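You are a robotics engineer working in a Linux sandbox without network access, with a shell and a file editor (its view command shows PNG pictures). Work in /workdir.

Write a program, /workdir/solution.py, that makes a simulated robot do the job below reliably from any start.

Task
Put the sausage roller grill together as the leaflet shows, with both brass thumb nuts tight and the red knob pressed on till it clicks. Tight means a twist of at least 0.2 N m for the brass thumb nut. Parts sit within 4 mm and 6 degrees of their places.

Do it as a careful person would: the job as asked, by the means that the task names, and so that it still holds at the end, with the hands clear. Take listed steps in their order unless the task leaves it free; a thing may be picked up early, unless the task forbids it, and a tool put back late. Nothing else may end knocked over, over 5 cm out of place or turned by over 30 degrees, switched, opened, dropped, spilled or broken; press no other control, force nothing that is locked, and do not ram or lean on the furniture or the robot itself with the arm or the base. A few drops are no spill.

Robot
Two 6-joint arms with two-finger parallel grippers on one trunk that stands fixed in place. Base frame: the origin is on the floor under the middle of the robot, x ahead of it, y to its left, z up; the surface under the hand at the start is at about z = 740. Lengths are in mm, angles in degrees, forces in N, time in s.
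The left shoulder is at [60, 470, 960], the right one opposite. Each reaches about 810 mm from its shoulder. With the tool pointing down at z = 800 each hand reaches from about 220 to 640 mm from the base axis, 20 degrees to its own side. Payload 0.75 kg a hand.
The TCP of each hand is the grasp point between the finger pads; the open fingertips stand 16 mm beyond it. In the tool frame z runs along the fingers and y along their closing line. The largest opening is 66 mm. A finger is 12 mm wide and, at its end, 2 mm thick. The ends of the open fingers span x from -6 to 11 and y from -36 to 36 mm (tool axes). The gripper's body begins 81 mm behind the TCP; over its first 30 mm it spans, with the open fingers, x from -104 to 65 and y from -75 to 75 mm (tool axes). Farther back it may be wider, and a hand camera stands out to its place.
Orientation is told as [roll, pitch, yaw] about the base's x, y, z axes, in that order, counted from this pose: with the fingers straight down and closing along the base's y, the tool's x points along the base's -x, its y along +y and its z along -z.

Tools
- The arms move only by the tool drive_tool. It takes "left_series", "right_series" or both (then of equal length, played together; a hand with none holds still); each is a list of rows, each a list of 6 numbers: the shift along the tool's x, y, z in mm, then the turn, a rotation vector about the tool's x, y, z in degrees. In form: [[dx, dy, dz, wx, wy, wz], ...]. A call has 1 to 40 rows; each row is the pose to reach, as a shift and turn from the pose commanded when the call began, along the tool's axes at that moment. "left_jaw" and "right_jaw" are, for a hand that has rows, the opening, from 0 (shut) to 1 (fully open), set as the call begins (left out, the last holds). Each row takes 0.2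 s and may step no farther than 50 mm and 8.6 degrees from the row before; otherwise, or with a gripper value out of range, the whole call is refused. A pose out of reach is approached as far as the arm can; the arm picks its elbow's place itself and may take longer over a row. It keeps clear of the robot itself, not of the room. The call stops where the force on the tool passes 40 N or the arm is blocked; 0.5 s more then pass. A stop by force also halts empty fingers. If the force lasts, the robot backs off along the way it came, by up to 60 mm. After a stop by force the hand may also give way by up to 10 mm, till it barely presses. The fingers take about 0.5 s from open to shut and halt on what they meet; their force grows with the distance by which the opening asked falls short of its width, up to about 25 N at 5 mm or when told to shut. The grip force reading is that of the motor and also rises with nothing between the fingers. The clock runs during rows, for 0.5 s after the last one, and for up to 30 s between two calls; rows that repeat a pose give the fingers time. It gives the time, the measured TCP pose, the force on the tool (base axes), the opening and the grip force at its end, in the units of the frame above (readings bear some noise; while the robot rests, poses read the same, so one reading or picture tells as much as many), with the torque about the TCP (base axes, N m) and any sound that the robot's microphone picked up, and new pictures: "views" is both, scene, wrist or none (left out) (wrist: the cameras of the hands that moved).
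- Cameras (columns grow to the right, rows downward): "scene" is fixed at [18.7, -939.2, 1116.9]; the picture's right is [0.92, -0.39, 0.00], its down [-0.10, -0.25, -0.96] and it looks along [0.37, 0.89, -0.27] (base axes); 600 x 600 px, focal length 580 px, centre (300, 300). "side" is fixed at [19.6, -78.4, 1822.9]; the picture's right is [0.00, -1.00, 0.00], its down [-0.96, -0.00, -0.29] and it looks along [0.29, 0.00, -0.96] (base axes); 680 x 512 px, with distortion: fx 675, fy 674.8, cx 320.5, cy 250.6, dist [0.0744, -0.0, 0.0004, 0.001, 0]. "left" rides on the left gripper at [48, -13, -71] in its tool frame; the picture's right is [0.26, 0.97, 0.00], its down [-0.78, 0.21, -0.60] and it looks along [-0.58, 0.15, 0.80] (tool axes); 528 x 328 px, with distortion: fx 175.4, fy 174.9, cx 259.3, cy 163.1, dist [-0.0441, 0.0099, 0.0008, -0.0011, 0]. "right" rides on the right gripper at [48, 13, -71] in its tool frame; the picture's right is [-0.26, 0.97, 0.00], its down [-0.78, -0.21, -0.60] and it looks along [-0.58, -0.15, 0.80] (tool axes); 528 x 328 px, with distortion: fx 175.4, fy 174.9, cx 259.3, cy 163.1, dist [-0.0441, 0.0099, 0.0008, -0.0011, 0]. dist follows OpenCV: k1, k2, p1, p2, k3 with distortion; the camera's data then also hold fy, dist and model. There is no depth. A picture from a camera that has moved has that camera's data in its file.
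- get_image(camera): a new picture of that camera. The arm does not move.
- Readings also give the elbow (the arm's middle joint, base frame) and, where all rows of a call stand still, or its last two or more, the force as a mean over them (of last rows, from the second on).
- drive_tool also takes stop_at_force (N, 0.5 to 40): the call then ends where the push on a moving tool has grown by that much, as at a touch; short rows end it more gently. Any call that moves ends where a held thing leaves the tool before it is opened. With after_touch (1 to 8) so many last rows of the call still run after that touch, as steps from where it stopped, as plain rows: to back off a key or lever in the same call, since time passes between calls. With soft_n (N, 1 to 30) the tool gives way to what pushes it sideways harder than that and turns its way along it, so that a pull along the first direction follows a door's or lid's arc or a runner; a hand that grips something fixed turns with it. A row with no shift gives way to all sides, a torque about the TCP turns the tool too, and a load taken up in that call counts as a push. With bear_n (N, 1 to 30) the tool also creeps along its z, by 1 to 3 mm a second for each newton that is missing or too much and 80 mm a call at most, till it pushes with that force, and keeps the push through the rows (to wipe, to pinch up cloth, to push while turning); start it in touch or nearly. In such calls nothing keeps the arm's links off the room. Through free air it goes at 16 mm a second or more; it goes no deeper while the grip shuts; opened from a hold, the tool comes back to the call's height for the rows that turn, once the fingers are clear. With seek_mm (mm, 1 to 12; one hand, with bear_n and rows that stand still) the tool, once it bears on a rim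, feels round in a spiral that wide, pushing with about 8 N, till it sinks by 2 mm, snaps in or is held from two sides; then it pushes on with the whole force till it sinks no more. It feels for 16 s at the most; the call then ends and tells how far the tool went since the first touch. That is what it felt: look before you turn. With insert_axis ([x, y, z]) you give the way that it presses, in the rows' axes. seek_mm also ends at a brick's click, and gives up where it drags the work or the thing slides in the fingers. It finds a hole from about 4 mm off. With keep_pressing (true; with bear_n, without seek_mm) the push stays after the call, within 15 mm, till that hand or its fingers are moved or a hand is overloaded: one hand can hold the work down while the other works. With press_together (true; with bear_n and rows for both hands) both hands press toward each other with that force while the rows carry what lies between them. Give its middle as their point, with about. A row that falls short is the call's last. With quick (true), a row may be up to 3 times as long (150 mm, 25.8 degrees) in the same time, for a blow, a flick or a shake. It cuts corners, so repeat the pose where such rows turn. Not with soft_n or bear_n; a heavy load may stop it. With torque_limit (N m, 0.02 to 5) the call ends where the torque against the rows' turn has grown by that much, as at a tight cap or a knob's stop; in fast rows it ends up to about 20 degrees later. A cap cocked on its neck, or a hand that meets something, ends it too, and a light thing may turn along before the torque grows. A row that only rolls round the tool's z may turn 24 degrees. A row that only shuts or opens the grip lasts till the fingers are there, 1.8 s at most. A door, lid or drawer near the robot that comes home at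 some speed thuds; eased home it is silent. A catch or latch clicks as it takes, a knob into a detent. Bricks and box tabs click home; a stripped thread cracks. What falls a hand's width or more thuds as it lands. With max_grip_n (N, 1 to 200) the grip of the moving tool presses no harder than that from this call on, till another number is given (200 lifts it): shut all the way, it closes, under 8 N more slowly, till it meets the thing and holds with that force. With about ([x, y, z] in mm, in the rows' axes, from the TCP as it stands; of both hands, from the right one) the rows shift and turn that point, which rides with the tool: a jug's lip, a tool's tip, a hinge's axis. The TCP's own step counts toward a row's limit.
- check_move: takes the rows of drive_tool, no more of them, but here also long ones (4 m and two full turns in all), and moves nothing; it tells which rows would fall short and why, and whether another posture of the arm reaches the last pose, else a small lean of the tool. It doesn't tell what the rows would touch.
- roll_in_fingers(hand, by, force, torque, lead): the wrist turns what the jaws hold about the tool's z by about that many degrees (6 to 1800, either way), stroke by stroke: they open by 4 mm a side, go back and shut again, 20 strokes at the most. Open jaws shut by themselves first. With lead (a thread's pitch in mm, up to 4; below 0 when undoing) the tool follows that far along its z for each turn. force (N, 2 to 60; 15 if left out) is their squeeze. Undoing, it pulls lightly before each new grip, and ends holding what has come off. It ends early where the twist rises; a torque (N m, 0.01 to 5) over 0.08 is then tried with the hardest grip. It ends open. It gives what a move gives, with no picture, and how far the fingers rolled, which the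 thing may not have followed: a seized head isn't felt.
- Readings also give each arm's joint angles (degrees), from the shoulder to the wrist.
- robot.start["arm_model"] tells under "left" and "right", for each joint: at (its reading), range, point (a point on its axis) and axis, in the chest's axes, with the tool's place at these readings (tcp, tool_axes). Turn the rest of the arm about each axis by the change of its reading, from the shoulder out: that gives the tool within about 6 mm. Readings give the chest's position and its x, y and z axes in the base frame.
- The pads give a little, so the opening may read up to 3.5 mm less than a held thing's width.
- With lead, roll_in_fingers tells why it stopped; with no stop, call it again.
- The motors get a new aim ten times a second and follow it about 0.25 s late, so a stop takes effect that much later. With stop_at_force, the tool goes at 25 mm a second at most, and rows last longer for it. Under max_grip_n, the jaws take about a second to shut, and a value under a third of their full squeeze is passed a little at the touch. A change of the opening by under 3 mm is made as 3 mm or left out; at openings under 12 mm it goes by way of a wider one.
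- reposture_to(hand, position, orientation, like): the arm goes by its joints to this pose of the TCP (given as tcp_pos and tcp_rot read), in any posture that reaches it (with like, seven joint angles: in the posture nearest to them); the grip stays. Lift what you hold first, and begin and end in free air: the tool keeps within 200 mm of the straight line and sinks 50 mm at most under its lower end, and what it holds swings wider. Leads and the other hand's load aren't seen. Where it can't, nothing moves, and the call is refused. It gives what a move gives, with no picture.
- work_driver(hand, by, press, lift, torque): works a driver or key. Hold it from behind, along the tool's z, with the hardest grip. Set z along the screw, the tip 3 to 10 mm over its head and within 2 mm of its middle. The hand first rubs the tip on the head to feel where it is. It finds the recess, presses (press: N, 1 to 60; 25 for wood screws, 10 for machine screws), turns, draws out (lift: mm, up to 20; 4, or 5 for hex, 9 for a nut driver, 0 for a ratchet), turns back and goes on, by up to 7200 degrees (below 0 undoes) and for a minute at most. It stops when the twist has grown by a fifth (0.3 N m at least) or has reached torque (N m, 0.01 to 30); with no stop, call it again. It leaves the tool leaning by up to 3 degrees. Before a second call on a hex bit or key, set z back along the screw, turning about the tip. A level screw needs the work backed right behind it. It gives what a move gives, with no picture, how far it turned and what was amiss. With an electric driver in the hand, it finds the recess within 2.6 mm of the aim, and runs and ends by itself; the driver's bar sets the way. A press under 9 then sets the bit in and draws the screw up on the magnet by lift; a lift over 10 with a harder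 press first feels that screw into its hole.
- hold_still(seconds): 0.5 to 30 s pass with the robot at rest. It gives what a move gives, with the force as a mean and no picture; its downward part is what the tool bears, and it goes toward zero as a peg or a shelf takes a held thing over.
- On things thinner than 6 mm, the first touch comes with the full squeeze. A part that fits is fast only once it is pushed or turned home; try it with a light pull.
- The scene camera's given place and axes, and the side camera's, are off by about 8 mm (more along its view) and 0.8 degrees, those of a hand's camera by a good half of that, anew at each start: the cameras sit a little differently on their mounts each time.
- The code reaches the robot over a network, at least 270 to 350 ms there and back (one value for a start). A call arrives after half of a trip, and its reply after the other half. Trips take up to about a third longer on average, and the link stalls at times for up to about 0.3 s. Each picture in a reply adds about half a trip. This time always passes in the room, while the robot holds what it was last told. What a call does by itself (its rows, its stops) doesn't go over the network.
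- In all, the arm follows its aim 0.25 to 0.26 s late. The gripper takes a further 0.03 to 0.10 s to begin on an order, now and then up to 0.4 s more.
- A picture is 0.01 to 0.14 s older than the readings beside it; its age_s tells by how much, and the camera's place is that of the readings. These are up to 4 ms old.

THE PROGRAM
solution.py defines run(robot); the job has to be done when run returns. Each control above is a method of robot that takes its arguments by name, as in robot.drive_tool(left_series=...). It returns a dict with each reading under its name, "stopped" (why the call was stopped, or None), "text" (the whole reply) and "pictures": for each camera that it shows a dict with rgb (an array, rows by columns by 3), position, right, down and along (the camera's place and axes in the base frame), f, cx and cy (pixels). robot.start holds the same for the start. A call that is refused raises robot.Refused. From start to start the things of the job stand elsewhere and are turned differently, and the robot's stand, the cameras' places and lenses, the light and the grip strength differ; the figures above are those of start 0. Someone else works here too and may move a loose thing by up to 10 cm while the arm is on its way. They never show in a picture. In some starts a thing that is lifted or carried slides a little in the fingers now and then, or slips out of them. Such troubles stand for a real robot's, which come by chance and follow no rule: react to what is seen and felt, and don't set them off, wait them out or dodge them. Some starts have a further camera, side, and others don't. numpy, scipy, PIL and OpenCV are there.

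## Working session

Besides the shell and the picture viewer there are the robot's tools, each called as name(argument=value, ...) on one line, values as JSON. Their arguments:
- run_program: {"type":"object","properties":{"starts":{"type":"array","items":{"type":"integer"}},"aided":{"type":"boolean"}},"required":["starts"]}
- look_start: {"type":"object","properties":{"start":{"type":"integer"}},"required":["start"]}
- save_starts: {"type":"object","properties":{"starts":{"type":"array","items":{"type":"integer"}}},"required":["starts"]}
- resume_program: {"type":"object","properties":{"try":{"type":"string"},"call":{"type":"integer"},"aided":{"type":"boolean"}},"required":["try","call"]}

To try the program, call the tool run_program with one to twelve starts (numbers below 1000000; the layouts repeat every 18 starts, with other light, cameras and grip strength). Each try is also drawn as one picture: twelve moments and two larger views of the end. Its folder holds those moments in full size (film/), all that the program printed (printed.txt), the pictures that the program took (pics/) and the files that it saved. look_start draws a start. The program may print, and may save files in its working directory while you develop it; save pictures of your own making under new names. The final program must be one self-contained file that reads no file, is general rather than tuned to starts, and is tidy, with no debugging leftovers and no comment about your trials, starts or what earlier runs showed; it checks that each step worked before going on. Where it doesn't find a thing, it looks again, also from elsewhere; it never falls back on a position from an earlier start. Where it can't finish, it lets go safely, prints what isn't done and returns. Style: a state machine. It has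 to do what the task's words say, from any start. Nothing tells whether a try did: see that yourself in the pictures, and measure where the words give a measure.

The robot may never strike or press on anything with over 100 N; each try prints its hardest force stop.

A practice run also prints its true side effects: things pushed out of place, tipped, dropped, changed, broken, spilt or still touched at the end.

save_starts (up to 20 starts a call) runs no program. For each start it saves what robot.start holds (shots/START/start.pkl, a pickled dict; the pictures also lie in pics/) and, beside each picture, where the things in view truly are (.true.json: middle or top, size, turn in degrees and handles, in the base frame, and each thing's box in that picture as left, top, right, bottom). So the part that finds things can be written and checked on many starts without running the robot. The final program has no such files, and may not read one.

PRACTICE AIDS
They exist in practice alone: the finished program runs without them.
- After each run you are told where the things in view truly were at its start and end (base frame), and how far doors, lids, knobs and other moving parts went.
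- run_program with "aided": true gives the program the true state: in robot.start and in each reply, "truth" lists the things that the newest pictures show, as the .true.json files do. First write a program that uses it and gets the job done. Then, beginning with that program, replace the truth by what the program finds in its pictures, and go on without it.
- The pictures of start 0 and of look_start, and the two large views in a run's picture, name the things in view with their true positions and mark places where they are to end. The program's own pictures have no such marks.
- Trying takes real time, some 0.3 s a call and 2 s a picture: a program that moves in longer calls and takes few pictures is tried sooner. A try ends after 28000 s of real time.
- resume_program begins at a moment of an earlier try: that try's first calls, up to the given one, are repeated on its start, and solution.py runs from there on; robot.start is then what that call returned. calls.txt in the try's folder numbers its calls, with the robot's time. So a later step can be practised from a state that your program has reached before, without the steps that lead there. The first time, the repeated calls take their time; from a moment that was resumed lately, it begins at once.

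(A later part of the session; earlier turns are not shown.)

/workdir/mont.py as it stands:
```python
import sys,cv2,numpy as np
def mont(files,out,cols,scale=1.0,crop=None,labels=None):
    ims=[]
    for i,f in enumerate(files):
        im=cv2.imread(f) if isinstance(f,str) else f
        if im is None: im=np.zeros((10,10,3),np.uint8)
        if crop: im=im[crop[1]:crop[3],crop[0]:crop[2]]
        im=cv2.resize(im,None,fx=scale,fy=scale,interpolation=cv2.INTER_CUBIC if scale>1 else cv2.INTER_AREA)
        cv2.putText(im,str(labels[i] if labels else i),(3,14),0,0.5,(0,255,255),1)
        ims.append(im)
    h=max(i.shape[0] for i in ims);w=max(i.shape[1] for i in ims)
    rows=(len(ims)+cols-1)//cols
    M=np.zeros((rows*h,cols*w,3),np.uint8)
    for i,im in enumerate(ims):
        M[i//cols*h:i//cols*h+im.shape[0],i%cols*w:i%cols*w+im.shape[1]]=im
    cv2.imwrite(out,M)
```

```bash
cd /workdir; ls runs/003_start5 runs/003_start5/*/; cut -c1-330 runs/003_start5/printed.txt | head -90; head -5 runs/003_start5/calls.txt
```

```text
runs/003_start5:
calls.txt
film
film.png
pics
printed.txt
solution.py

runs/003_start5/film/:
00_0s.png
01_5s.png
02_11s.png
03_17s.png
04_22s.png
05_28s.png
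06_28s.png
07_33s.png
08_38s.png
09_44s.png
10_49s.png
11_50s.png

runs/003_start5/pics/:
000_left.json
000_left.png
000_right.json
000_right.png
000_scene.json
000_scene.png
000_side.json
000_side.png
053_right.json
053_right.png
/workdir/runs/003_start5 3.13.15 (main, Aug  5 2026, 12:25:43) [GCC 15.3.0] ['.link', 'solution.py', 'printed.txt', 'pics']
['stopped', 'text', 't', 'left_tcp_pos', 'left_tcp_rot', 'left_contact_force', 'left_ft_torque', 'left_gripper_width', 'left_finger_force', 'left_joint angles', 'left_elbow', 'right_tcp_pos', 'right_tcp_rot', 'right_contact_force', 'right_ft_torque', 'right_gripper_width', 'right_finger_force', 'right_joint angles', 'right_elbow
0.0 [278.5, -74.8, 1048.5] [-0.7, 0.3, 0.2] [-0.3, -0.4, 0.2] [61.1, 19.2, 0.0, 66.1, -0.1, 95.5, 60.8] None
0.9 [278.2, -74.7, 1048.5] [-0.6, 0.4, 0.3] [0.5, -0.2, -0.1] [61.1, 19.2, 0.0, 66.1, 0.0, 95.5, 60.8] None
t: 0.9
left_tcp_pos: [370.9, 191.4, 990.5]
left_tcp_rot: [0.6, 0.6, -0.1]
left_contact_force: [-2.6, 2.7, -1.4]
left_mean force: [-2.03, 1.65, -1.33]
left_ft_torque: [-0.05, -0.11, -0.01]
left_gripper_width: 65.9
left_finger_force: 0.0
left_joint angles: [41.9, 12.8, 0.0, 86.6, 0.0, 81.5, 41.7]
left_elbow: [153.0, 387.1, 1239.0]
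right_tcp_pos: [278.2, -74.7, 1048.5]
right_tcp_rot: [-0.6, 0.4, 0.3]
right_contact_force: [0.5, -0.2, -0.1]
right_mean force: [-0.35, 0.46, -0.14]
right_ft_torque: [-0.02, -0.07, -0.01]
right_gripper_width: 65.9
right_finger_force: 0.1
right_joint angles: [61.1, 19.2, 0.0, 66.1, 0.0, 95.5, 60.8]
right_elbow: [135.1, -334.1, 1224.1]
right joints allow a turn about the tool's z of: [110.0, -230.0]
chest position: [-0.1, 0.1, 959.9]
chest axes: [[1.0, 0.0, 0.0], [0.0, 1.0, 0.0], [0.0, 0.0, 1.0]]
2.0 [278.2, -74.7, 1048.5] [-0.6, 0.4, 0.2] [-0.9, 1.0, -0.7] [61.1, 19.2, 0.0, 66.1, 0.0, 95.5, 60.8] None
3.1 [278.2, -74.7, 1048.4] [-0.6, 0.4, 0.2] [2.8, 3.8, 3.1] [61.1, 19.2, 0.0, 66.1, 0.0, 95.5, 60.8] None
4.2 [277.4, -75.1, 1047.5] [-0.8, 0.5, 0.2] [2.2, 6.2, 3.4] [61.2, 19.2, 0.0, 66.3, 0.0, 95.5, 60.9] None
5.3 [277.0, -75.0, 1047.3] [-0.8, 0.5, 0.3] [2.9, 4.6, 2.9] [61.2, 19.2, 0.0, 66.3, 0.1, 95.5, 60.9] None
6.5 [276.1, -74.6, 1047.0] [-0.9, 0.5, 0.3] [2.5, 4.1, 1.7] [61.3, 19.2, 0.0, 66.3, 0.1, 95.4, 61.0] None
7.7 [275.2, -74.4, 1046.9] [-0.9, 0.5, 0.3] [2.9, 5.5, 3.2] [61.4, 19.2, 0.0, 66.4, 0.1, 95.4, 61.1] None
8.8 [275.1, -74.5, 1046.8] [-0.9, 0.5, 0.3] [3.5, 5.3, 1.6] [61.4, 19.2, 0.0, 66.5, 0.1, 95.4, 61.1] None
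9.9 [275.0, -74.5, 1046.8] [-0.9, 0.5, 0.3] [1.4, 2.4, 0.6] [61.4, 19.2, 0.0, 66.5, 0.1, 95.4, 61.1] None
11.0 [275.1, -74.6, 1046.9] [-0.9, 0.5, 0.3] [-1.4, -1.2, -1.8] [61.4, 19.2, 0.0, 66.5, 0.1, 95.4, 61.1] None
12.1 [275.7, -74.2, 1047.4] [-0.8, 0.5, 0.3] [-3.7, -5.1, -4.0] [61.4, 19.2, 0.0, 66.3, 0.1, 95.4, 61.1] None
13.2 [277.0, -75.0, 1048.0] [-0.7, 0.5, 0.2] [-0.7, -2.2, -1.1] [61.2, 19.2, 0.0, 66.3, 0.1, 95.4, 60.9] None
14.3 [277.1, -75.0, 1048.1] [-0.7, 0.4, 0.3] [-2.1, -2.2, -1.9] [61.2, 19.2, 0.0, 66.3, 0.1, 95.4, 60.9] None
y
15.5 [277.9, -74.5, 1049.4] [-0.5, 0.3, 0.2] [-4.2, -7.0, -2.8] [61.1, 19.2, 0.0, 66.0, 0.1, 95.5, 60.8] None
16.6 [278.0, -74.2, 1050.9] [-0.4, 0.3, 0.2] [-3.8, -7.3, -4.7] [61.1, 19.2, 0.0, 65.6, 0.1, 95.7, 60.8] None
17.7 [278.2, -73.8, 1050.6] [-0.5, 0.3, 0.2] [-4.8, -7.9, -3.6] [61.1, 19.4, 0.0, 65.5, 0.1, 95.8, 60.8] None
18.8 [278.4, -73.3, 1050.2] [-0.5, 0.3, 0.2] [-4.1, -8.3, -3.2] [61.1, 19.5, 0.0, 65.3, 0.1, 95.8, 60.8] None
19.9 [278.9, -72.5, 1050.0] [-0.5, 0.3, 0.3] [-4.2, -7.9, -3.2] [61.1, 19.7, 0.0, 65.1, 0.1, 95.8, 60.8] None
20.9 [278.9, -70.3, 1049.9] [-0.5, 0.3, 0.3] [-4.2, -8.2, -3.8] [61.3, 20.0, 0.0, 64.5, 0.0, 96.0, 61.0] None
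22.1 [278.6, -70.0, 1050.0] [-0.5, 0.2, 0.3] [-2.5, -5.0, -2.5] [61.4, 20.1, 0.0, 64.5, -0.1, 96.0, 61.0] None
23.2 [278.5, -70.2, 1049.5] [-0.6, 0.2, 0.3] [1.6, 4.4, 3.2] [61.4, 20.1, 0.0, 64.6, -0.1, 96.0, 61.0] None
24.2 [277.6, -70.9, 1048.2] [-0.8, 0.3, 0.3] [2.8, 5.4, 3.0] [61.4, 20.1, 0.0, 64.9, -0.1, 95.9, 61.0] None
25.3 [277.6, -71.2, 1047.7] [-0.9, 0.4, 0.3] [2.6, 5.8, 3.0] [61.4, 20.1, 0.0, 65.0, -0.1, 95.9, 61.0] None
26.4 [277.2, -72.0, 1045.0] [-1.2, 0.5, 0.3] [3.7, 8.5, 3.7] [61.4, 20.1, 0.0, 65.5, -0.1, 95.7, 61.0] None
27.5 [278.1, -73.2, 1042.7] [-1.4, 0.6, 0.3] [4.4, 10.0, 3.9] [61.3, 20.0, 0.0, 66.0, -0.1, 95.5, 61.0] None
z
28.6 [278.1, -73.3, 1042.8] [-1.3, 0.6, 0.3] [4.9, 9.5, 3.7] [61.3, 20.0, 0.0, 66.0, -0.1, 95.5, 60.9] None
29.7 [278.4, -73.0, 1042.4] [-1.2, 0.5, 0.3] [4.3, 9.4, 3.7] [61.2, 20.0, 0.0, 66.1, -0.1, 95.3, 60.9] None
30.8 [278.3, -73.2, 1041.3] [-1.3, 0.6, 0.3] [4.9, 9.6, 3.5] [61.2, 20.0, 0.0, 66.4, -0.1, 95.1, 60.9] None
31.8 [278.5, -73.2, 1039.9] [-1.3, 0.5, 0.3] [5.2, 9.5, 2.7] [61.2, 19.9, 0.0, 66.6, -0.1, 94.9, 60.9] None
32.9 [278.4, -73.5, 1039.4] [-1.3, 0.6, 0.3] [3.7, 6.4, 2.0] [61.2, 19.9, 0.0, 66.8, -0.1, 94.8, 60.9] None
34.0 [278.6, -73.1, 1039.4] [-1.2, 0.5, 0.3] [4.6, 8.4, 3.3] [61.2, 19.9, 0.0, 66.8, -0.1, 94.6, 60.9] None
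35.0 [278.6, -73.2, 1039.4] [-1.2, 0.5, 0.3] [5.1, 8.5, 1.7] [61.2, 19.9, 0.0, 66.8, -0.1, 94.6, 60.9] None
36.1 [278.5, -73.3, 1039.5] [-1.2, 0.5, 0.3] [1.9, 5.6, 0.2] [61.2, 19.9, 0.0, 66.9, -0.1, 94.6, 60.9] None
37.2 [278.4, -73.7, 1039.7] [-1.3, 0.5, 0.3] [2.6, 2.0, -1.8] [61.2, 19.8, 0.0, 66.9, -0.1, 94.7, 60.9] None
38.2 [278.3, -73.7, 1039.9] [-1.3, 0.5, 0.3] [0.6, 2.8, -1.8] [61.2, 19.8, 0.0, 66.9, -0.1, 94.7, 60.9] None
39.3 [278.1, -74.6, 1039.8] [-1.4, 0.6, 0.3] [0.7, 0.9, -3.6] [61.2, 19.8, 0.0, 66.8, -0.1, 94.9, 60.9] None
40.4 [278.1, -74.6, 1040.1] [-1.4, 0.6, 0.3] [1.4, 1.4, -2.5] [61.2, 19.8, 0.0, 66.8, -0.1, 95.0, 60.9] None
big
41.9 [398.3, -75.9, 1049.1] [-0.6, 0.3, -0.1] [-6.4, -8.9, -3.9] [49.4, 39.8, 0.0, 31.3, -0.1, 109.6, 49.5] None
43.7 [398.9, -75.0, 1050.6] [-0.4, 0.2, -0.1] [-7.5, -10.1, -5.2] [49.4, 40.2, 0.0, 30.4, -0.1, 109.9, 49.4] None
45.2 [279.3, -72.2, 1042.6] [-1.5, 0.6, 0.5] [4.8, 9.7, 2.4] [61.2, 20.5, 0.0, 65.2, -0.1, 95.9, 60.6] None
47.2 [279.2, -72.5, 1041.8] [-1.6, 0.7, 0.5] [4.7, 9.7, 3.0] [61.2, 20.4, 0.0, 65.5, -0.1, 95.8, 60.6] None
48.7 [400.9, -152.3, 997.2] [-0.4, 0.2, -0.3] [-0.5, -0.2, 3.3] [43.0, 22.1, 0.0, 71.4, -0.1, 86.9, 43.3] None
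t: 48.7
left_tcp_pos: [370.6, 191.4, 990.5]
left_tcp_rot: [0.7, 0.8, -0.1]
left_contact_force: [0.7, 0.4, 0.4]
left_ft_torque: [0.01, -0.05, -0.01]
left_gripper_width: 65.9
left_finger_force: 0.1
left_joint angles: [41.9, 12.9, 0.0, 86.5, 0.0, 81.7, 41.7]
left_elbow: [153.0, 387.1, 1239.0]
right_tcp_pos: [400.9, -152.3, 997.2]
right_tcp_rot: [-0.4, 0.2, -0.3]
right_contact_force: [-0.5, -0.2, 3.3]
right_ft_torque: [-0.12, 0.11, 0.01]
right_gripper_width: 65.9
right_finger_force: 0.0
right_joint angles: [43.0, 22.1, 0.0, 71.4, -0.1, 86.9, 43.3]
right_elbow: [182.7, -355.2, 1216.0]
chest position: [-0.1, 0.1, 959.9]
chest axes: [[1.0, 0.0, 0.0], [0.0, 1.0, 0.0], [0.0, 0.0, 1.0]]
{'stopped': None, 'text': 'right hand would fall short: row 1 (row 1: the arm is stretched; short by 285.0 mm and 0.0 degrees; no clear posture reaches the last pose from here)', 'right hand would fall short': 'row 1 (row 1: the arm is stretched; short by 285.0 mm and 0.0 degrees; no clear posture reaches the last pose from here
1 0.9 s drive_tool
2 2.0 s drive_tool
3 3.1 s drive_tool
4 4.2 s drive_tool
5 5.3 s drive_tool
```

```bash
cd /workdir; mkdir -p dev; cat > dev/base0.py <<'E'
import numpy as np, pickle, os, sys, time, cv2
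from scipy.spatial.transform import Rotation as Rot
R0=np.diag([-1.,1,-1])
def mk(p,R):
    T=np.eye(4);T[:3,:3]=R;T[:3,3]=p;return T
def rpy(a): return Rot.from_euler('xyz',a,degrees=True).as_matrix()@R0
def pose(r,h): return mk(r[h+'_tcp_pos'],rpy(r[h+'_tcp_rot']))
def rv(v): return Rot.from_rotvec(v,degrees=True).as_matrix()
def torv(R): return Rot.from_matrix(R).as_rotvec(degrees=True)
def down(yaw=0,tilt=0,az=0):
    # tool leaning by tilt with tip pointing toward azimuth az
    a=np.radians(az)
    return rv(tilt*np.array([np.sin(a),-np.cos(a),0]))@rv([0,0,yaw])@R0
class Rec:
    def __init__(s,robot):
        s.r=robot;s.start=robot.start;s.Refused=robot.Refused;s.f=open('log.pkl','wb');pickle.dump(('start',{},robot.start),s.f)
    def __getattr__(s,n):
        def f(**k):
            r=getattr(s.r,n)(**k);pickle.dump((n,k,r),s.f);s.f.flush();return r
        return f
def load(p):
    out=[];f=open(p,'rb')
    while True:
        try: out.append(pickle.load(f))
        except EOFError: return out
class H:
    def __init__(s,robot,h):
        s.robot=robot;s.h=h;s.r=robot.start;s.cmd=pose(s.r,h)
    def rep(s,T):
        a=Rot.from_matrix(T[:3,:3]@R0).as_euler('xyz',degrees=True)
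        s.r=s.robot.reposture_to(hand=s.h,position=T[:3,3].tolist(),orientation=a.tolist());s.cmd=T.copy();return s.r
    def go(s,T,step=45,rstep=8,hold=0,**k):
        D=np.linalg.inv(s.cmd)@T;w=torv(D[:3,:3]);d=D[:3,3]
        n=int(max(1,np.ceil(np.linalg.norm(d)/step),np.ceil(np.linalg.norm(w)/rstep)))
        rows=[np.r_[d*i/n,w*i/n].tolist() for i in range(1,n+1)];rows+=[rows[-1]]*hold
        if 'jaw' in k: k[s.h+'_jaw']=k.pop('jaw')
        s.r=s.robot.drive_tool(**{s.h+'_series':rows},**k);s.cmd=T.copy();return s.r
    def show(s,tag=''):
        r=s.r;h=s.h
        print(tag,r['t'],r[h+'_tcp_pos'],r[h+'_tcp_rot'],'F',r[h+'_contact_force'],'w',r[h+'_gripper_width'],r[h+'_finger_force'],r['stopped'] or '')
    def pic(s): return s.robot.get_image(camera=s.h)['pictures'][s.h]
E
cat > solution.py <<'E'
import sys;sys.path.insert(0,'/workdir/dev')
from base0 import *
def run(robot):
    robot=Rec(robot)
    R=H(robot,'right');L=H(robot,'left')
    L.rep(mk([300,420,1050],down(0)))
    R.rep(mk([300,-420,1050],down(0)))
    robot.get_image(camera='scene');robot.get_image(camera='side')
    for p,yaw,tilt,az in [([420,-60,1000],0,0,0),([420,-60,940],0,0,0),([360,-130,915],0,0,0),([490,-130,915],0,10,30),([360,20,915],0,25,60),([470,20,915],0,35,50),
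        ([400,-130,915],90,0,0),([400,-130,915],-90,0,0),([400,-170,860],0,0,0),([420,-60,880],0,0,0),([420,-60,880],90,0,0),([420,-60,880],-90,0,0),([420,-60,920],-90,0,0),([400,-230,900],90,0,0),([400,-250,830],90,40,90),([400,-250,950],0,0,0),
        ([380,-295,820],0,0,0),([300,-320,810],0,0,0),([312,-415,815],0,0,0),([370,-437,800],0,0,0),([450,-370,900],0,0,0),([310,-60,960],0,0,0),([310,-60,860],0,30,0)]:
        R.go(mk(p,down(yaw,tilt,az)),hold=2,views='wrist');R.show()
    R.go(mk([310,-60,960],down(0)));R.go(mk([300,-420,1050],down(0)))
    for p,yaw,tilt,az in [([410,215,950],0,0,0),([410,215,850],0,0,0),([410,215,850],90,0,0),([410,160,830],-90,0,0),([410,130,900],-90,20,-90),([400,60,900],-90,30,-60)]:
        L.go(mk(p,down(yaw,tilt,az)),hold=2,views='wrist');L.show()
E
```

```text
(no output)
```

run_program(starts=[5])

```text
start 5: the program ran to its end; ended at 98 s after 35 calls; force stops 0; side effects: none; picture: runs/004_start5/film.png
truly, at the start (base frame, mm): roller grill body middle [420.0, -61.0, 818.0], turned -90.0 degrees; grease pan middle [448.0, -295.0, 762.0], turned -90.0 degrees; steel roller middle [295.0, 215.0, 774.0], turned -90.0 degrees; steel roller middle [353.0, 215.0, 774.0], turned -90.0 degrees; steel roller middle [411.0, 215.0, 774.0], turned -90.0 degrees; steel roller middle [469.0, 215.0, 774.0], turned -90.0 degrees; steel roller middle [527.0, 215.0, 774.0], turned -90.0 degrees; black keeper bar middle [450.0, -412.0, 757.0], turned -90.0 degrees; black keeper bar middle [450.0, -462.0, 757.0], turned -90.0 degrees; brass thumb nut middle [270.0, -159.0, 760.0], turned -76.0 degrees; brass thumb nut middle [292.0, -320.0, 760.0], turned -90.0 degrees; red heat knob middle [312.0, -415.0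, 763.0], turned -120.0 degrees; roller cradle middle [410.0, 215.0, 764.0], turned -90.0 degrees; blue prep board middle [410.0, -60.0, 746.0], turned -90.0 degrees
truly, at the end (base frame, mm): roller grill body middle [446.0, 2.0, 818.0], turned -89.0 degrees; grease pan middle [470.0, -223.0, 762.0], turned -86.0 degrees; steel roller middle [295.0, 216.0, 774.0], turned -89.0 degrees; steel roller middle [353.0, 217.0, 774.0], turned -89.0 degrees; steel roller middle [411.0, 219.0, 774.0], turned -89.0 degrees; steel roller middle [469.0, 221.0, 774.0], turned -89.0 degrees; steel roller middle [527.0, 223.0, 774.0], turned -89.0 degrees; black keeper bar middle [450.0, -412.0, 757.0], turned -90.0 degrees; black keeper bar middle [450.0, -462.0, 757.0], turned -90.0 degrees; brass thumb nut middle [270.0, -159.0, 760.0], turned -76.0 degrees; brass thumb nut middle [292.0, -320.0, 760.0], turned -90.0 degrees; red heat knob middle [312.0, -415.0, 763.0], turned -120.0 degrees; blue prep board middle [410.0, -60.0, 746.0], turned -90.0 degrees; roller cradle middle [410.0, 218.0, 764.0], turned -89.0 degrees; roller grill leaflet middle [698.0, -105.0, 873.0], turned -92.0 degrees
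 8.0 [418.0, -60.8, 992.5] [-0.7, 0.5, 0.4] F [-9.9, -11.1, -4.5] w 65.9 0.1 
 9.9 [418.1, -60.7, 918.2] [-1.9, 1.5, 0.4] F [11.2, 12.8, 0.9] w 65.9 0.0 
 12.0 [355.2, -132.2, 899.4] [-1.6, 1.3, 0.3] F [7.5, 8.1, -0.8] w 65.9 0.1 
 14.1 [487.7, -134.3, 904.8] [4.3, -7.4, -0.5] F [-7.3, -6.2, 0.0] w 65.9 0.0 
 16.6 [355.0, 18.2, 895.3] [19.9, -11.0, -1.7] F [3.8, 6.1, -0.4] w 65.9 0.0 
 18.6 [467.7, 18.0, 903.9] [26.9, -20.6, -5.3] F [-5.9, -8.7, -0.4] w 65.9 0.0 
 22.5 [398.5, -131.9, 897.8] [1.5, 1.4, 89.7] F [5.5, 4.9, -3.1] w 65.9 0.0 
 28.5 [397.7, -132.2, 898.8] [-1.6, -1.4, -89.7] F [2.4, 2.0, -3.8] w 65.9 0.1 
 32.4 [395.9, -171.7, 846.5] [-1.3, 1.5, -0.3] F [6.3, 5.8, -1.7] w 65.9 0.1 
 34.5 [436.1, -94.0, 863.9] [-3.4, 1.6, -1.4] F [-14.7, -24.0, -2.9] w 63.2 0.0 
 38.4 [417.7, -62.1, 871.8] [0.7, 1.0, 89.8] F [3.3, 4.1, 1.6] w 65.9 0.0 
 44.3 [407.6, -51.3, 870.3] [-0.9, -0.3, -69.8] F [2.5, 2.9, 0.1] w 65.9 0.1 stopped in row 25 (right hand): the arm was blocked (hand on something outside); the commanded pose is now the measured one
 46.0 [406.1, -51.9, 897.5] [-1.9, -0.7, -69.5] F [1.2, 1.7, -3.5] w 65.9 0.0 
 52.1 [448.0, -216.8, 883.4] [1.5, 0.0, 110.1] F [8.1, 5.4, -2.0] w 65.9 0.1 
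 54.6 [458.6, -234.7, 825.9] [-0.4, -39.9, 110.6] F [0.4, 0.4, 2.4] w 65.9 0.1 
 58.6 [454.8, -237.2, 944.5] [0.5, 0.2, 20.2] F [-7.0, -4.3, -0.8] w 65.9 0.0 
 61.0 [453.8, -283.5, 818.6] [0.4, -0.1, 20.1] F [0.7, 0.9, 2.8] w 65.9 0.0 
 62.9 [385.2, -336.6, 800.4] [0.4, 1.0, 20.2] F [6.7, 1.6, -4.1] w 65.9 0.0 
 65.0 [428.3, -420.2, 810.0] [0.6, 0.0, 20.1] F [-6.1, -1.1, 1.4] w 65.9 0.0 
 66.8 [490.2, -419.9, 793.8] [0.6, 0.1, 20.2] F [-6.1, -0.3, 1.9] w 65.9 0.0 
 69.0 [540.9, -329.7, 892.0] [0.7, 0.3, 20.4] F [-9.1, -3.5, -1.6] w 65.9 0.0 
 72.1 [301.9, -90.1, 952.4] [-0.3, 0.5, 20.5] F [-3.3, -4.0, -3.1] w 65.9 0.0 
 74.4 [306.4, -88.3, 860.0] [0.2, -30.1, 19.8] F [0.2, -0.2, 3.6] w 65.9 0.2 
 81.6 [404.4, 215.0, 942.6] [0.6, 1.0, -0.2] F [-6.1, 4.3, -1.2] w 65.9 0.0 
 83.7 [406.9, 215.6, 846.1] [0.2, 0.4, -0.1] F [1.1, -0.9, 2.7] w 65.9 0.2 
 87.6 [405.8, 217.0, 843.8] [0.9, -0.5, 89.5] F [-3.3, 2.9, 0.9] w 65.9 0.0 
 93.7 [406.9, 163.7, 822.8] [-0.8, 0.4, -89.6] F [-5.6, 5.8, 0.9] w 65.9 0.1 
 95.8 [406.5, 131.8, 884.3] [-1.7, -18.5, -89.7] F [7.2, -6.1, -1.7] w 65.9 0.0 
 97.8 [397.6, 62.4, 887.6] [14.6, -24.7, -93.2] F [3.6, -3.6, 0.2] w 65.9 0.1
```

```bash
cd /workdir; python3 -c "
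from mont import *
import glob
f=sorted(glob.glob('runs/004_start5/pics/*_right.png'))[1:]
print(f)
mont(f[:9],'tmp/a.png',3,1.25)
mont(f[12:21],'tmp/b.png',3,1.25,labels=range(12,21))
"
```

```text
['runs/004_start5/pics/005_right.png', 'runs/004_start5/pics/006_right.png', 'runs/004_start5/pics/008_right.png', 'runs/004_start5/pics/009_right.png', 'runs/004_start5/pics/010_right.png', 'runs/004_start5/pics/012_right.png', 'runs/004_start5/pics/013_right.png', 'runs/004_start5/pics/015_right.png', 'runs/004_start5/pics/017_right.png', 'runs/004_start5/pics/018_right.png', 'runs/004_start5/pics/020_right.png', 'runs/004_start5/pics/021_right.png', 'runs/004_start5/pics/023_right.png', 'runs/004_start5/pics/024_right.png', 'runs/004_start5/pics/026_right.png', 'runs/004_start5/pics/027_right.png', 'runs/004_start5/pics/029_right.png', 'runs/004_start5/pics/030_right.png', 'runs/004_start5/pics/031_right.png', 'runs/004_start5/pics/033_right.png', 'runs/004_start5/pics/034_right.png', 'runs/004_start5/pics/035_right.png', 'runs/004_start5/pics/037_right.png']
```

View /workdir/tmp/a.png

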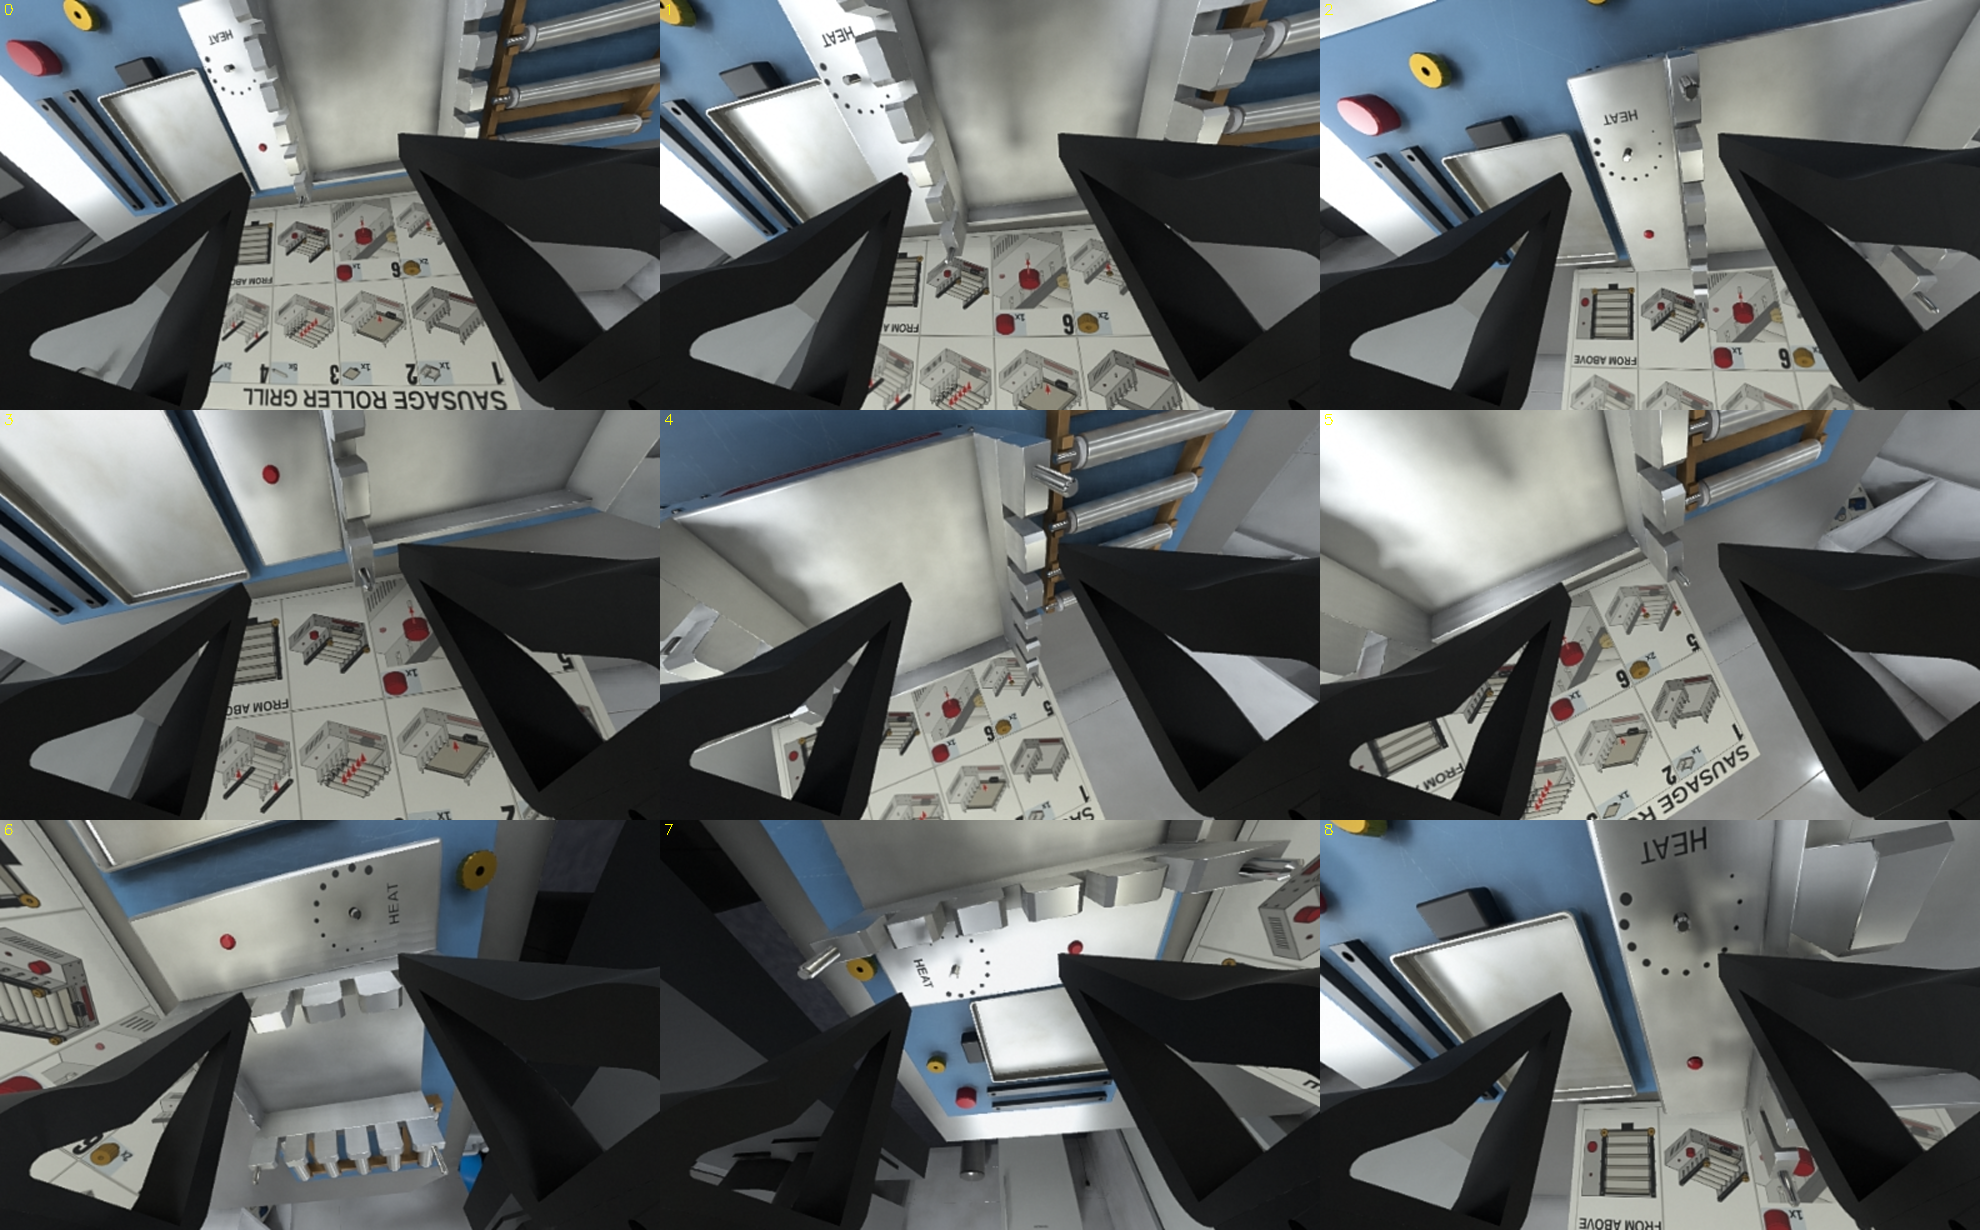

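View /workdir/tmp/b.png

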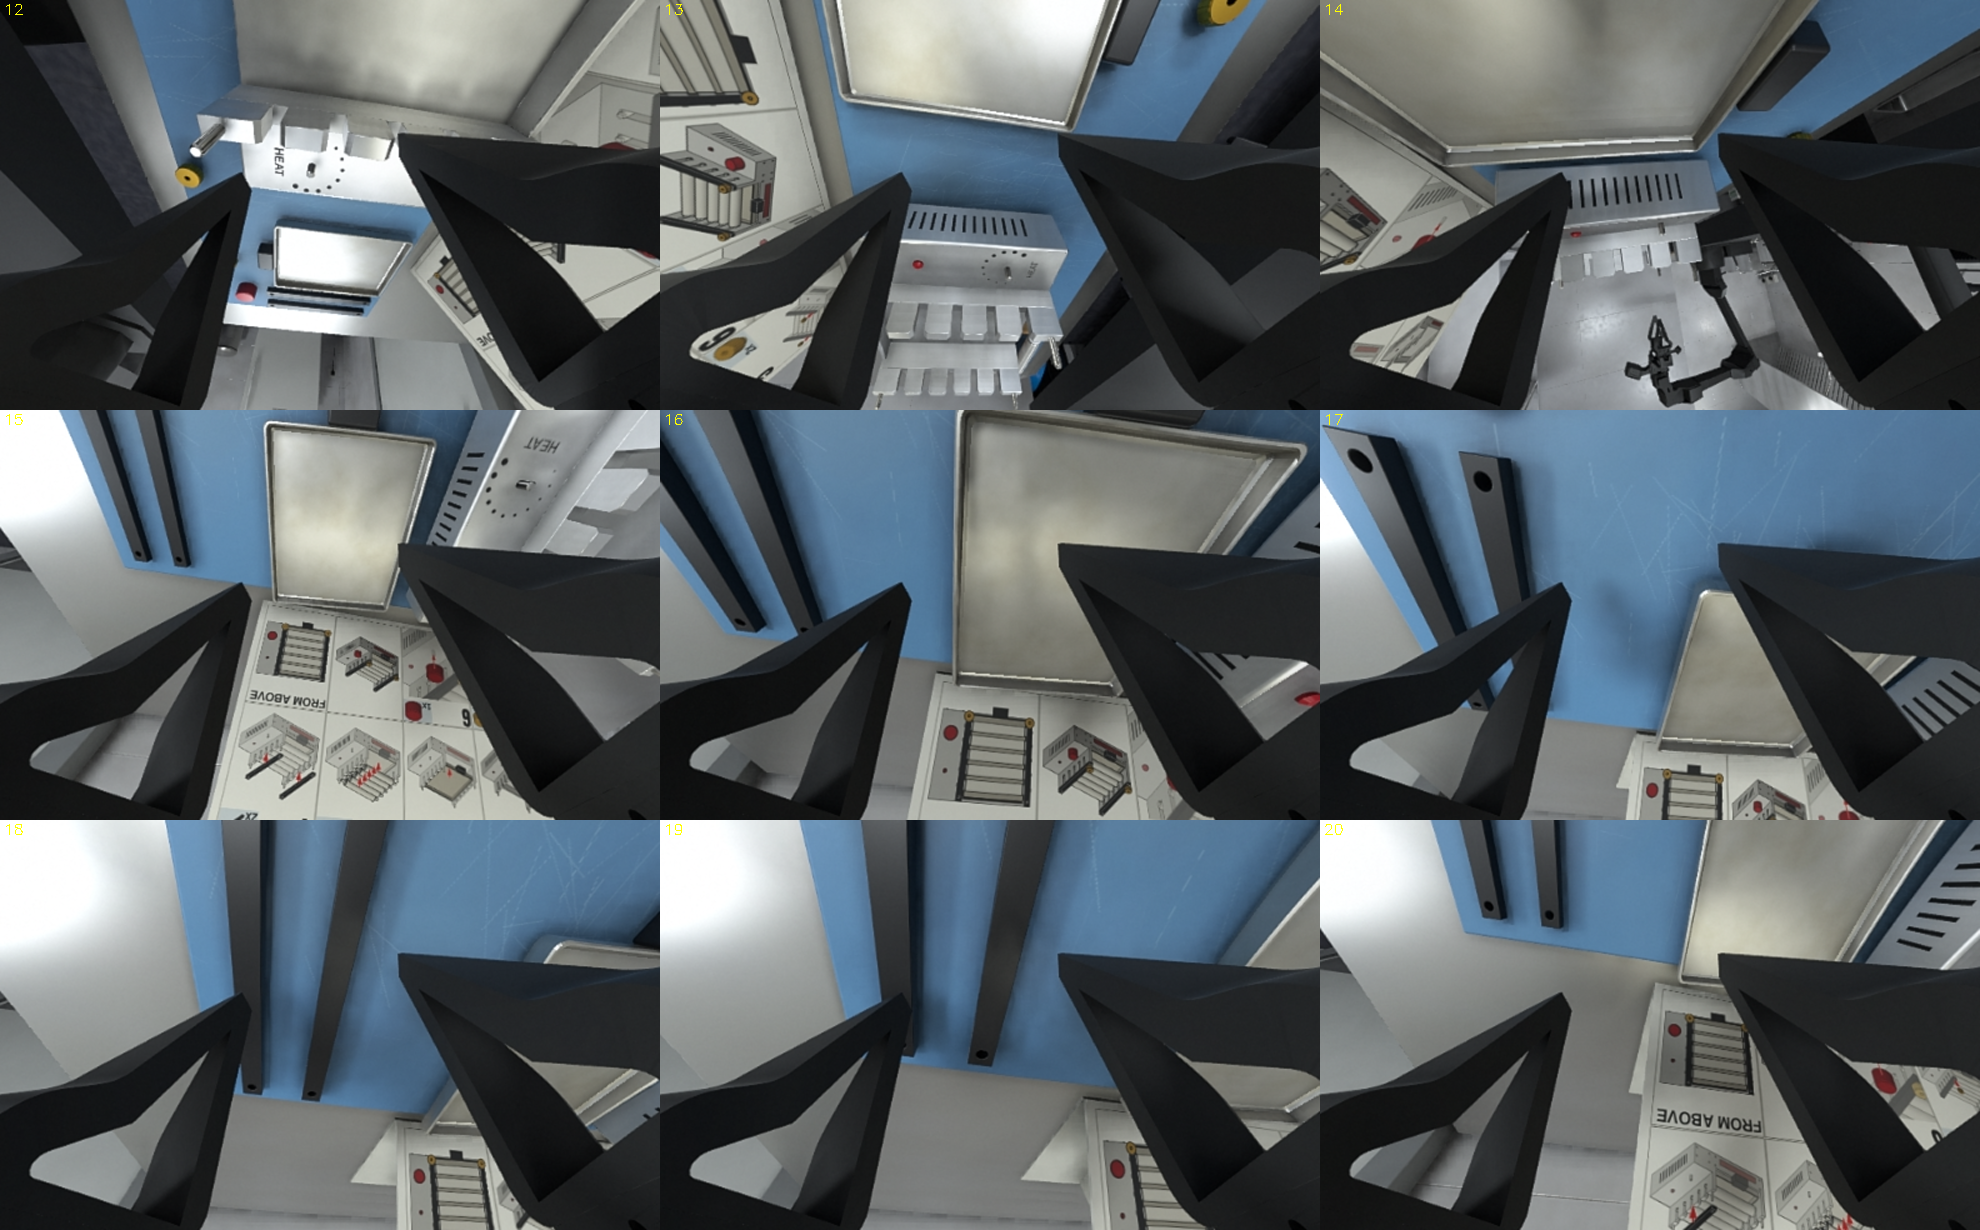

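```bash
cd /workdir; cat > zoom.py <<'E'
import cv2,numpy as np,sys
def zoom(im,box,s,grid=20,gam=1.0):
    if isinstance(im,str): im=cv2.imread(im)
    x0,y0,x1,y1=box
    M=np.float32([[s,0,-x0*s+0.0],[0,s,-y0*s+0.0]])
    o=cv2.warpAffine(im,M,(int((x1-x0)*s),int((y1-y0)*s)),flags=cv2.INTER_CUBIC)
    if gam!=1: o=(255*(o/255.)**gam).astype(np.uint8)
    if grid:
        for x in range((x0//grid+1)*grid,x1,grid):
            cv2.line(o,(int((x-x0)*s),0),(int((x-x0)*s),6),(0,255,255));cv2.putText(o,str(x),(int((x-x0)*s)-10,17),0,0.38,(0,255,255))
        for y in range((y0//grid+1)*grid,y1,grid):
            cv2.line(o,(0,int((y-y0)*s)),(6,int((y-y0)*s)),(0,255,255));cv2.putText(o,str(y),(8,int((y-y0)*s)+4),0,0.38,(0,255,255))
    return o
def sheet(ims,out,cols):
    h=max(i.shape[0] for i in ims);w=max(i.shape[1] for i in ims)
    rows=(len(ims)+cols-1)//cols
    M=np.zeros((rows*h,cols*w,3),np.uint8)
    for i,im in enumerate(ims): M[i//cols*h:i//cols*h+im.shape[0],i%cols*w:i%cols*w+im.shape[1]]=im
    cv2.imwrite(out,M)
E
python3 -c "
from zoom import *
p='runs/004_start5/pics/%03d_right.png'
sheet([zoom(p%17,(240,40,340,140),5),zoom(p%9,(180,130,380,330),2.5),zoom(p%29,(200,220,300,320),5),zoom(p%27,(360,20,460,120),5),zoom(p%13,(230,20,330,120),5),zoom(p%23,(140,60,280,200),3.5)],'tmp/a.png',3)
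"; python3 -c "
from mont import *
import glob
f=sorted(glob.glob('runs/004_start5/pics/*_left.png'))[1:]
mont(f[1:5],'tmp/b.png',2,1.4)
"
```

```text
(no output)
```

View /workdir/tmp/a.png

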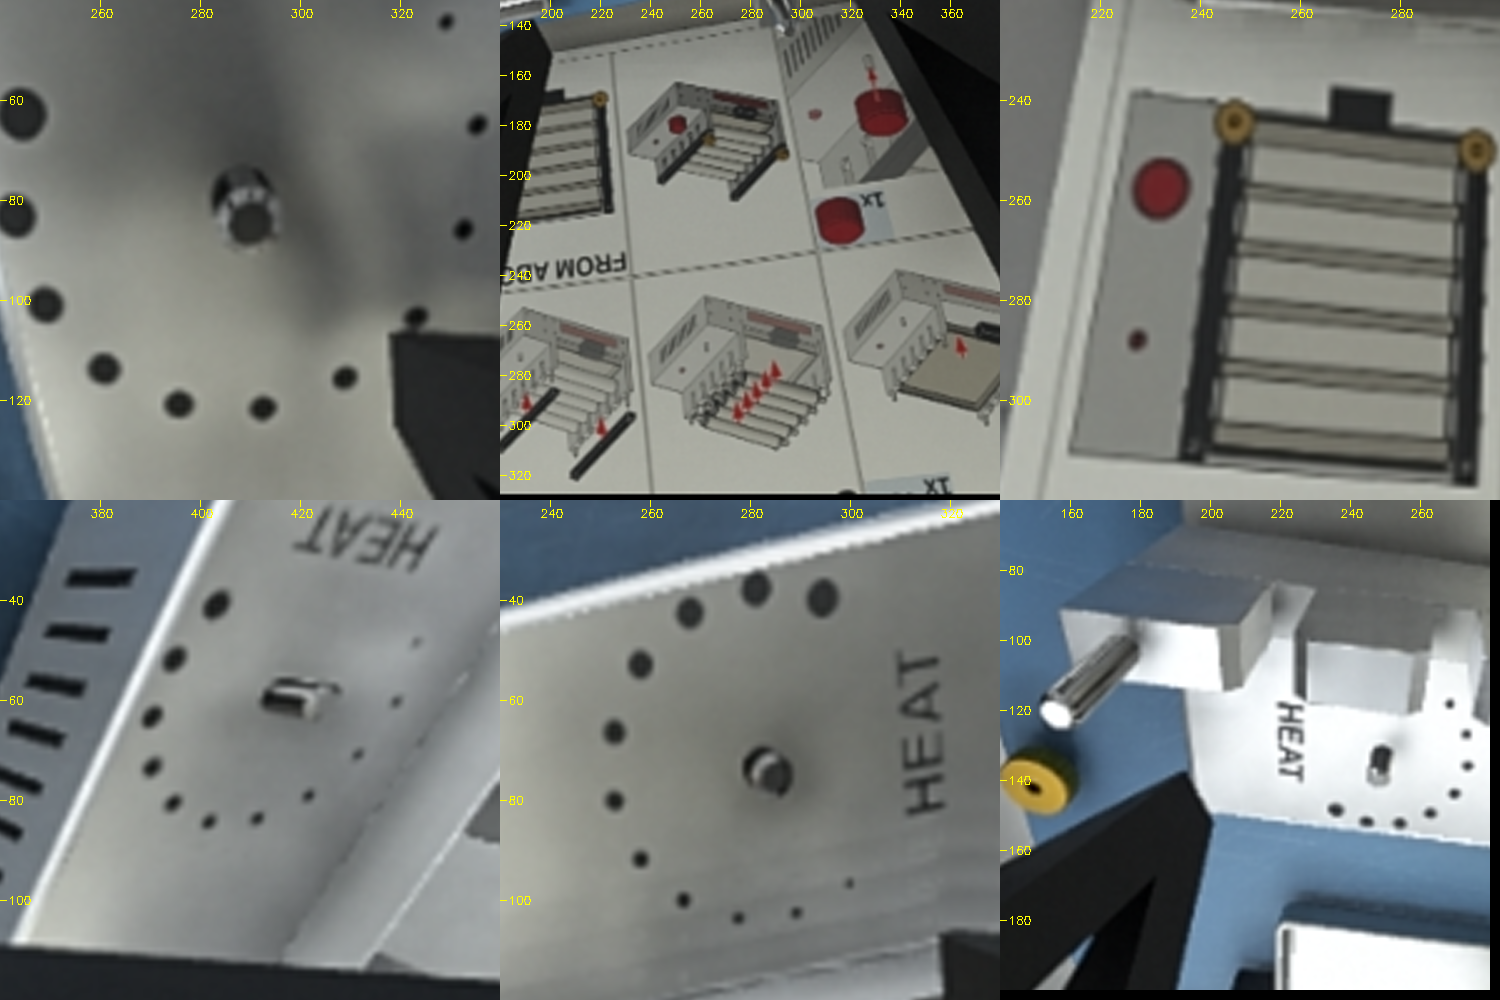

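View /workdir/tmp/b.png

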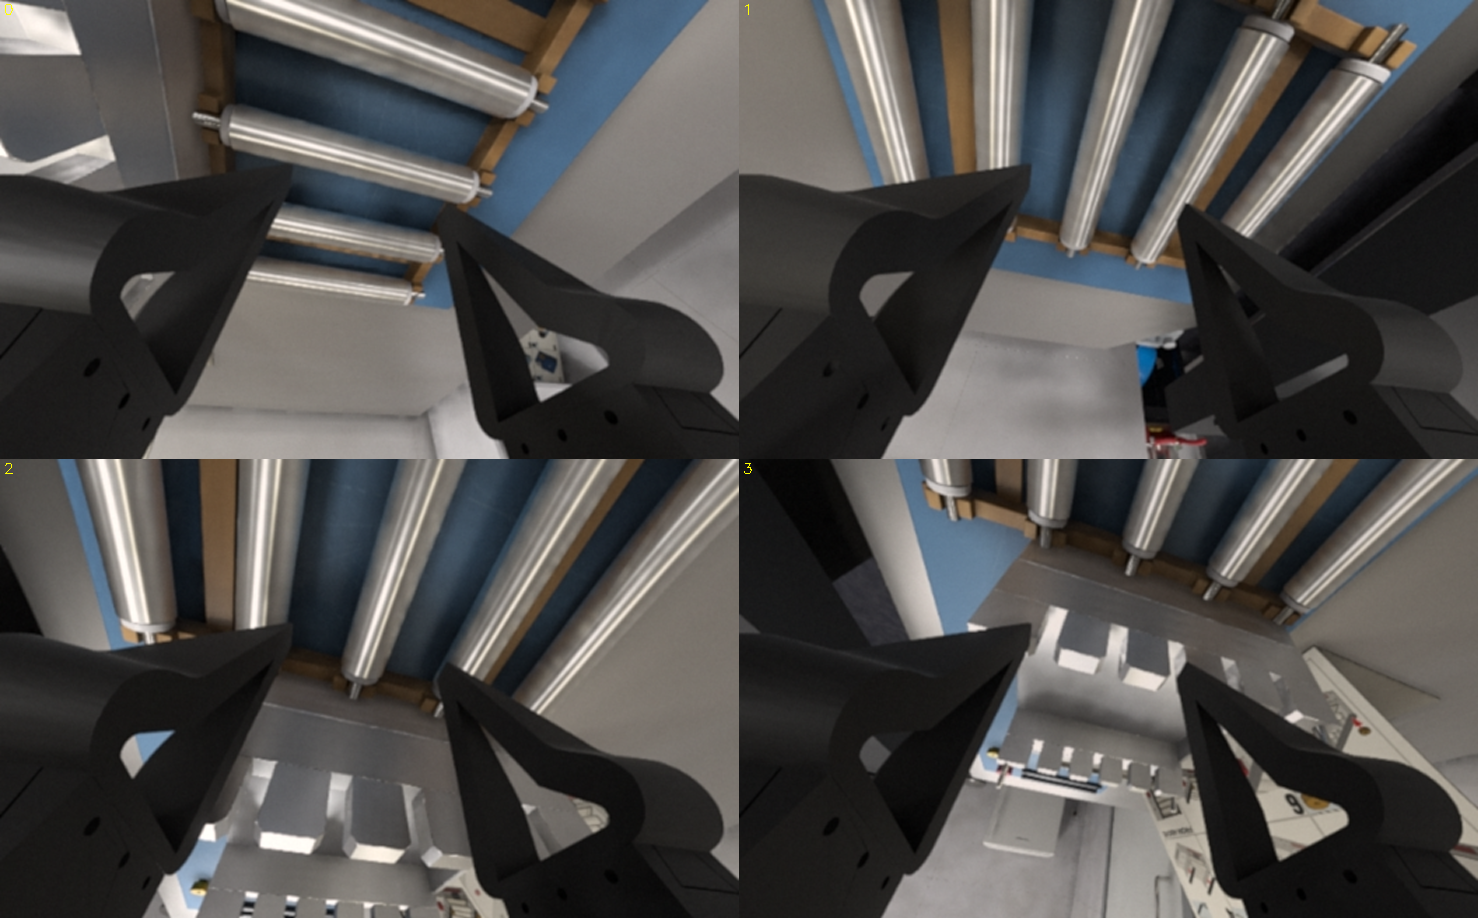

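```bash
cd /workdir; python3 -c "
from zoom import *
sheet([zoom('shots/3/pics/000_scene.png',(210,260,430,410),4.4),zoom('shots/4/pics/000_scene.png',(210,215,400,370),4.4),zoom('shots/14/pics/000_scene.png',(220,235,420,385),4.4),zoom('shots/10/pics/000_scene.png',(195,250,415,420),4.0)],'tmp/a.png',2)
"
```

```text
(no output)
```

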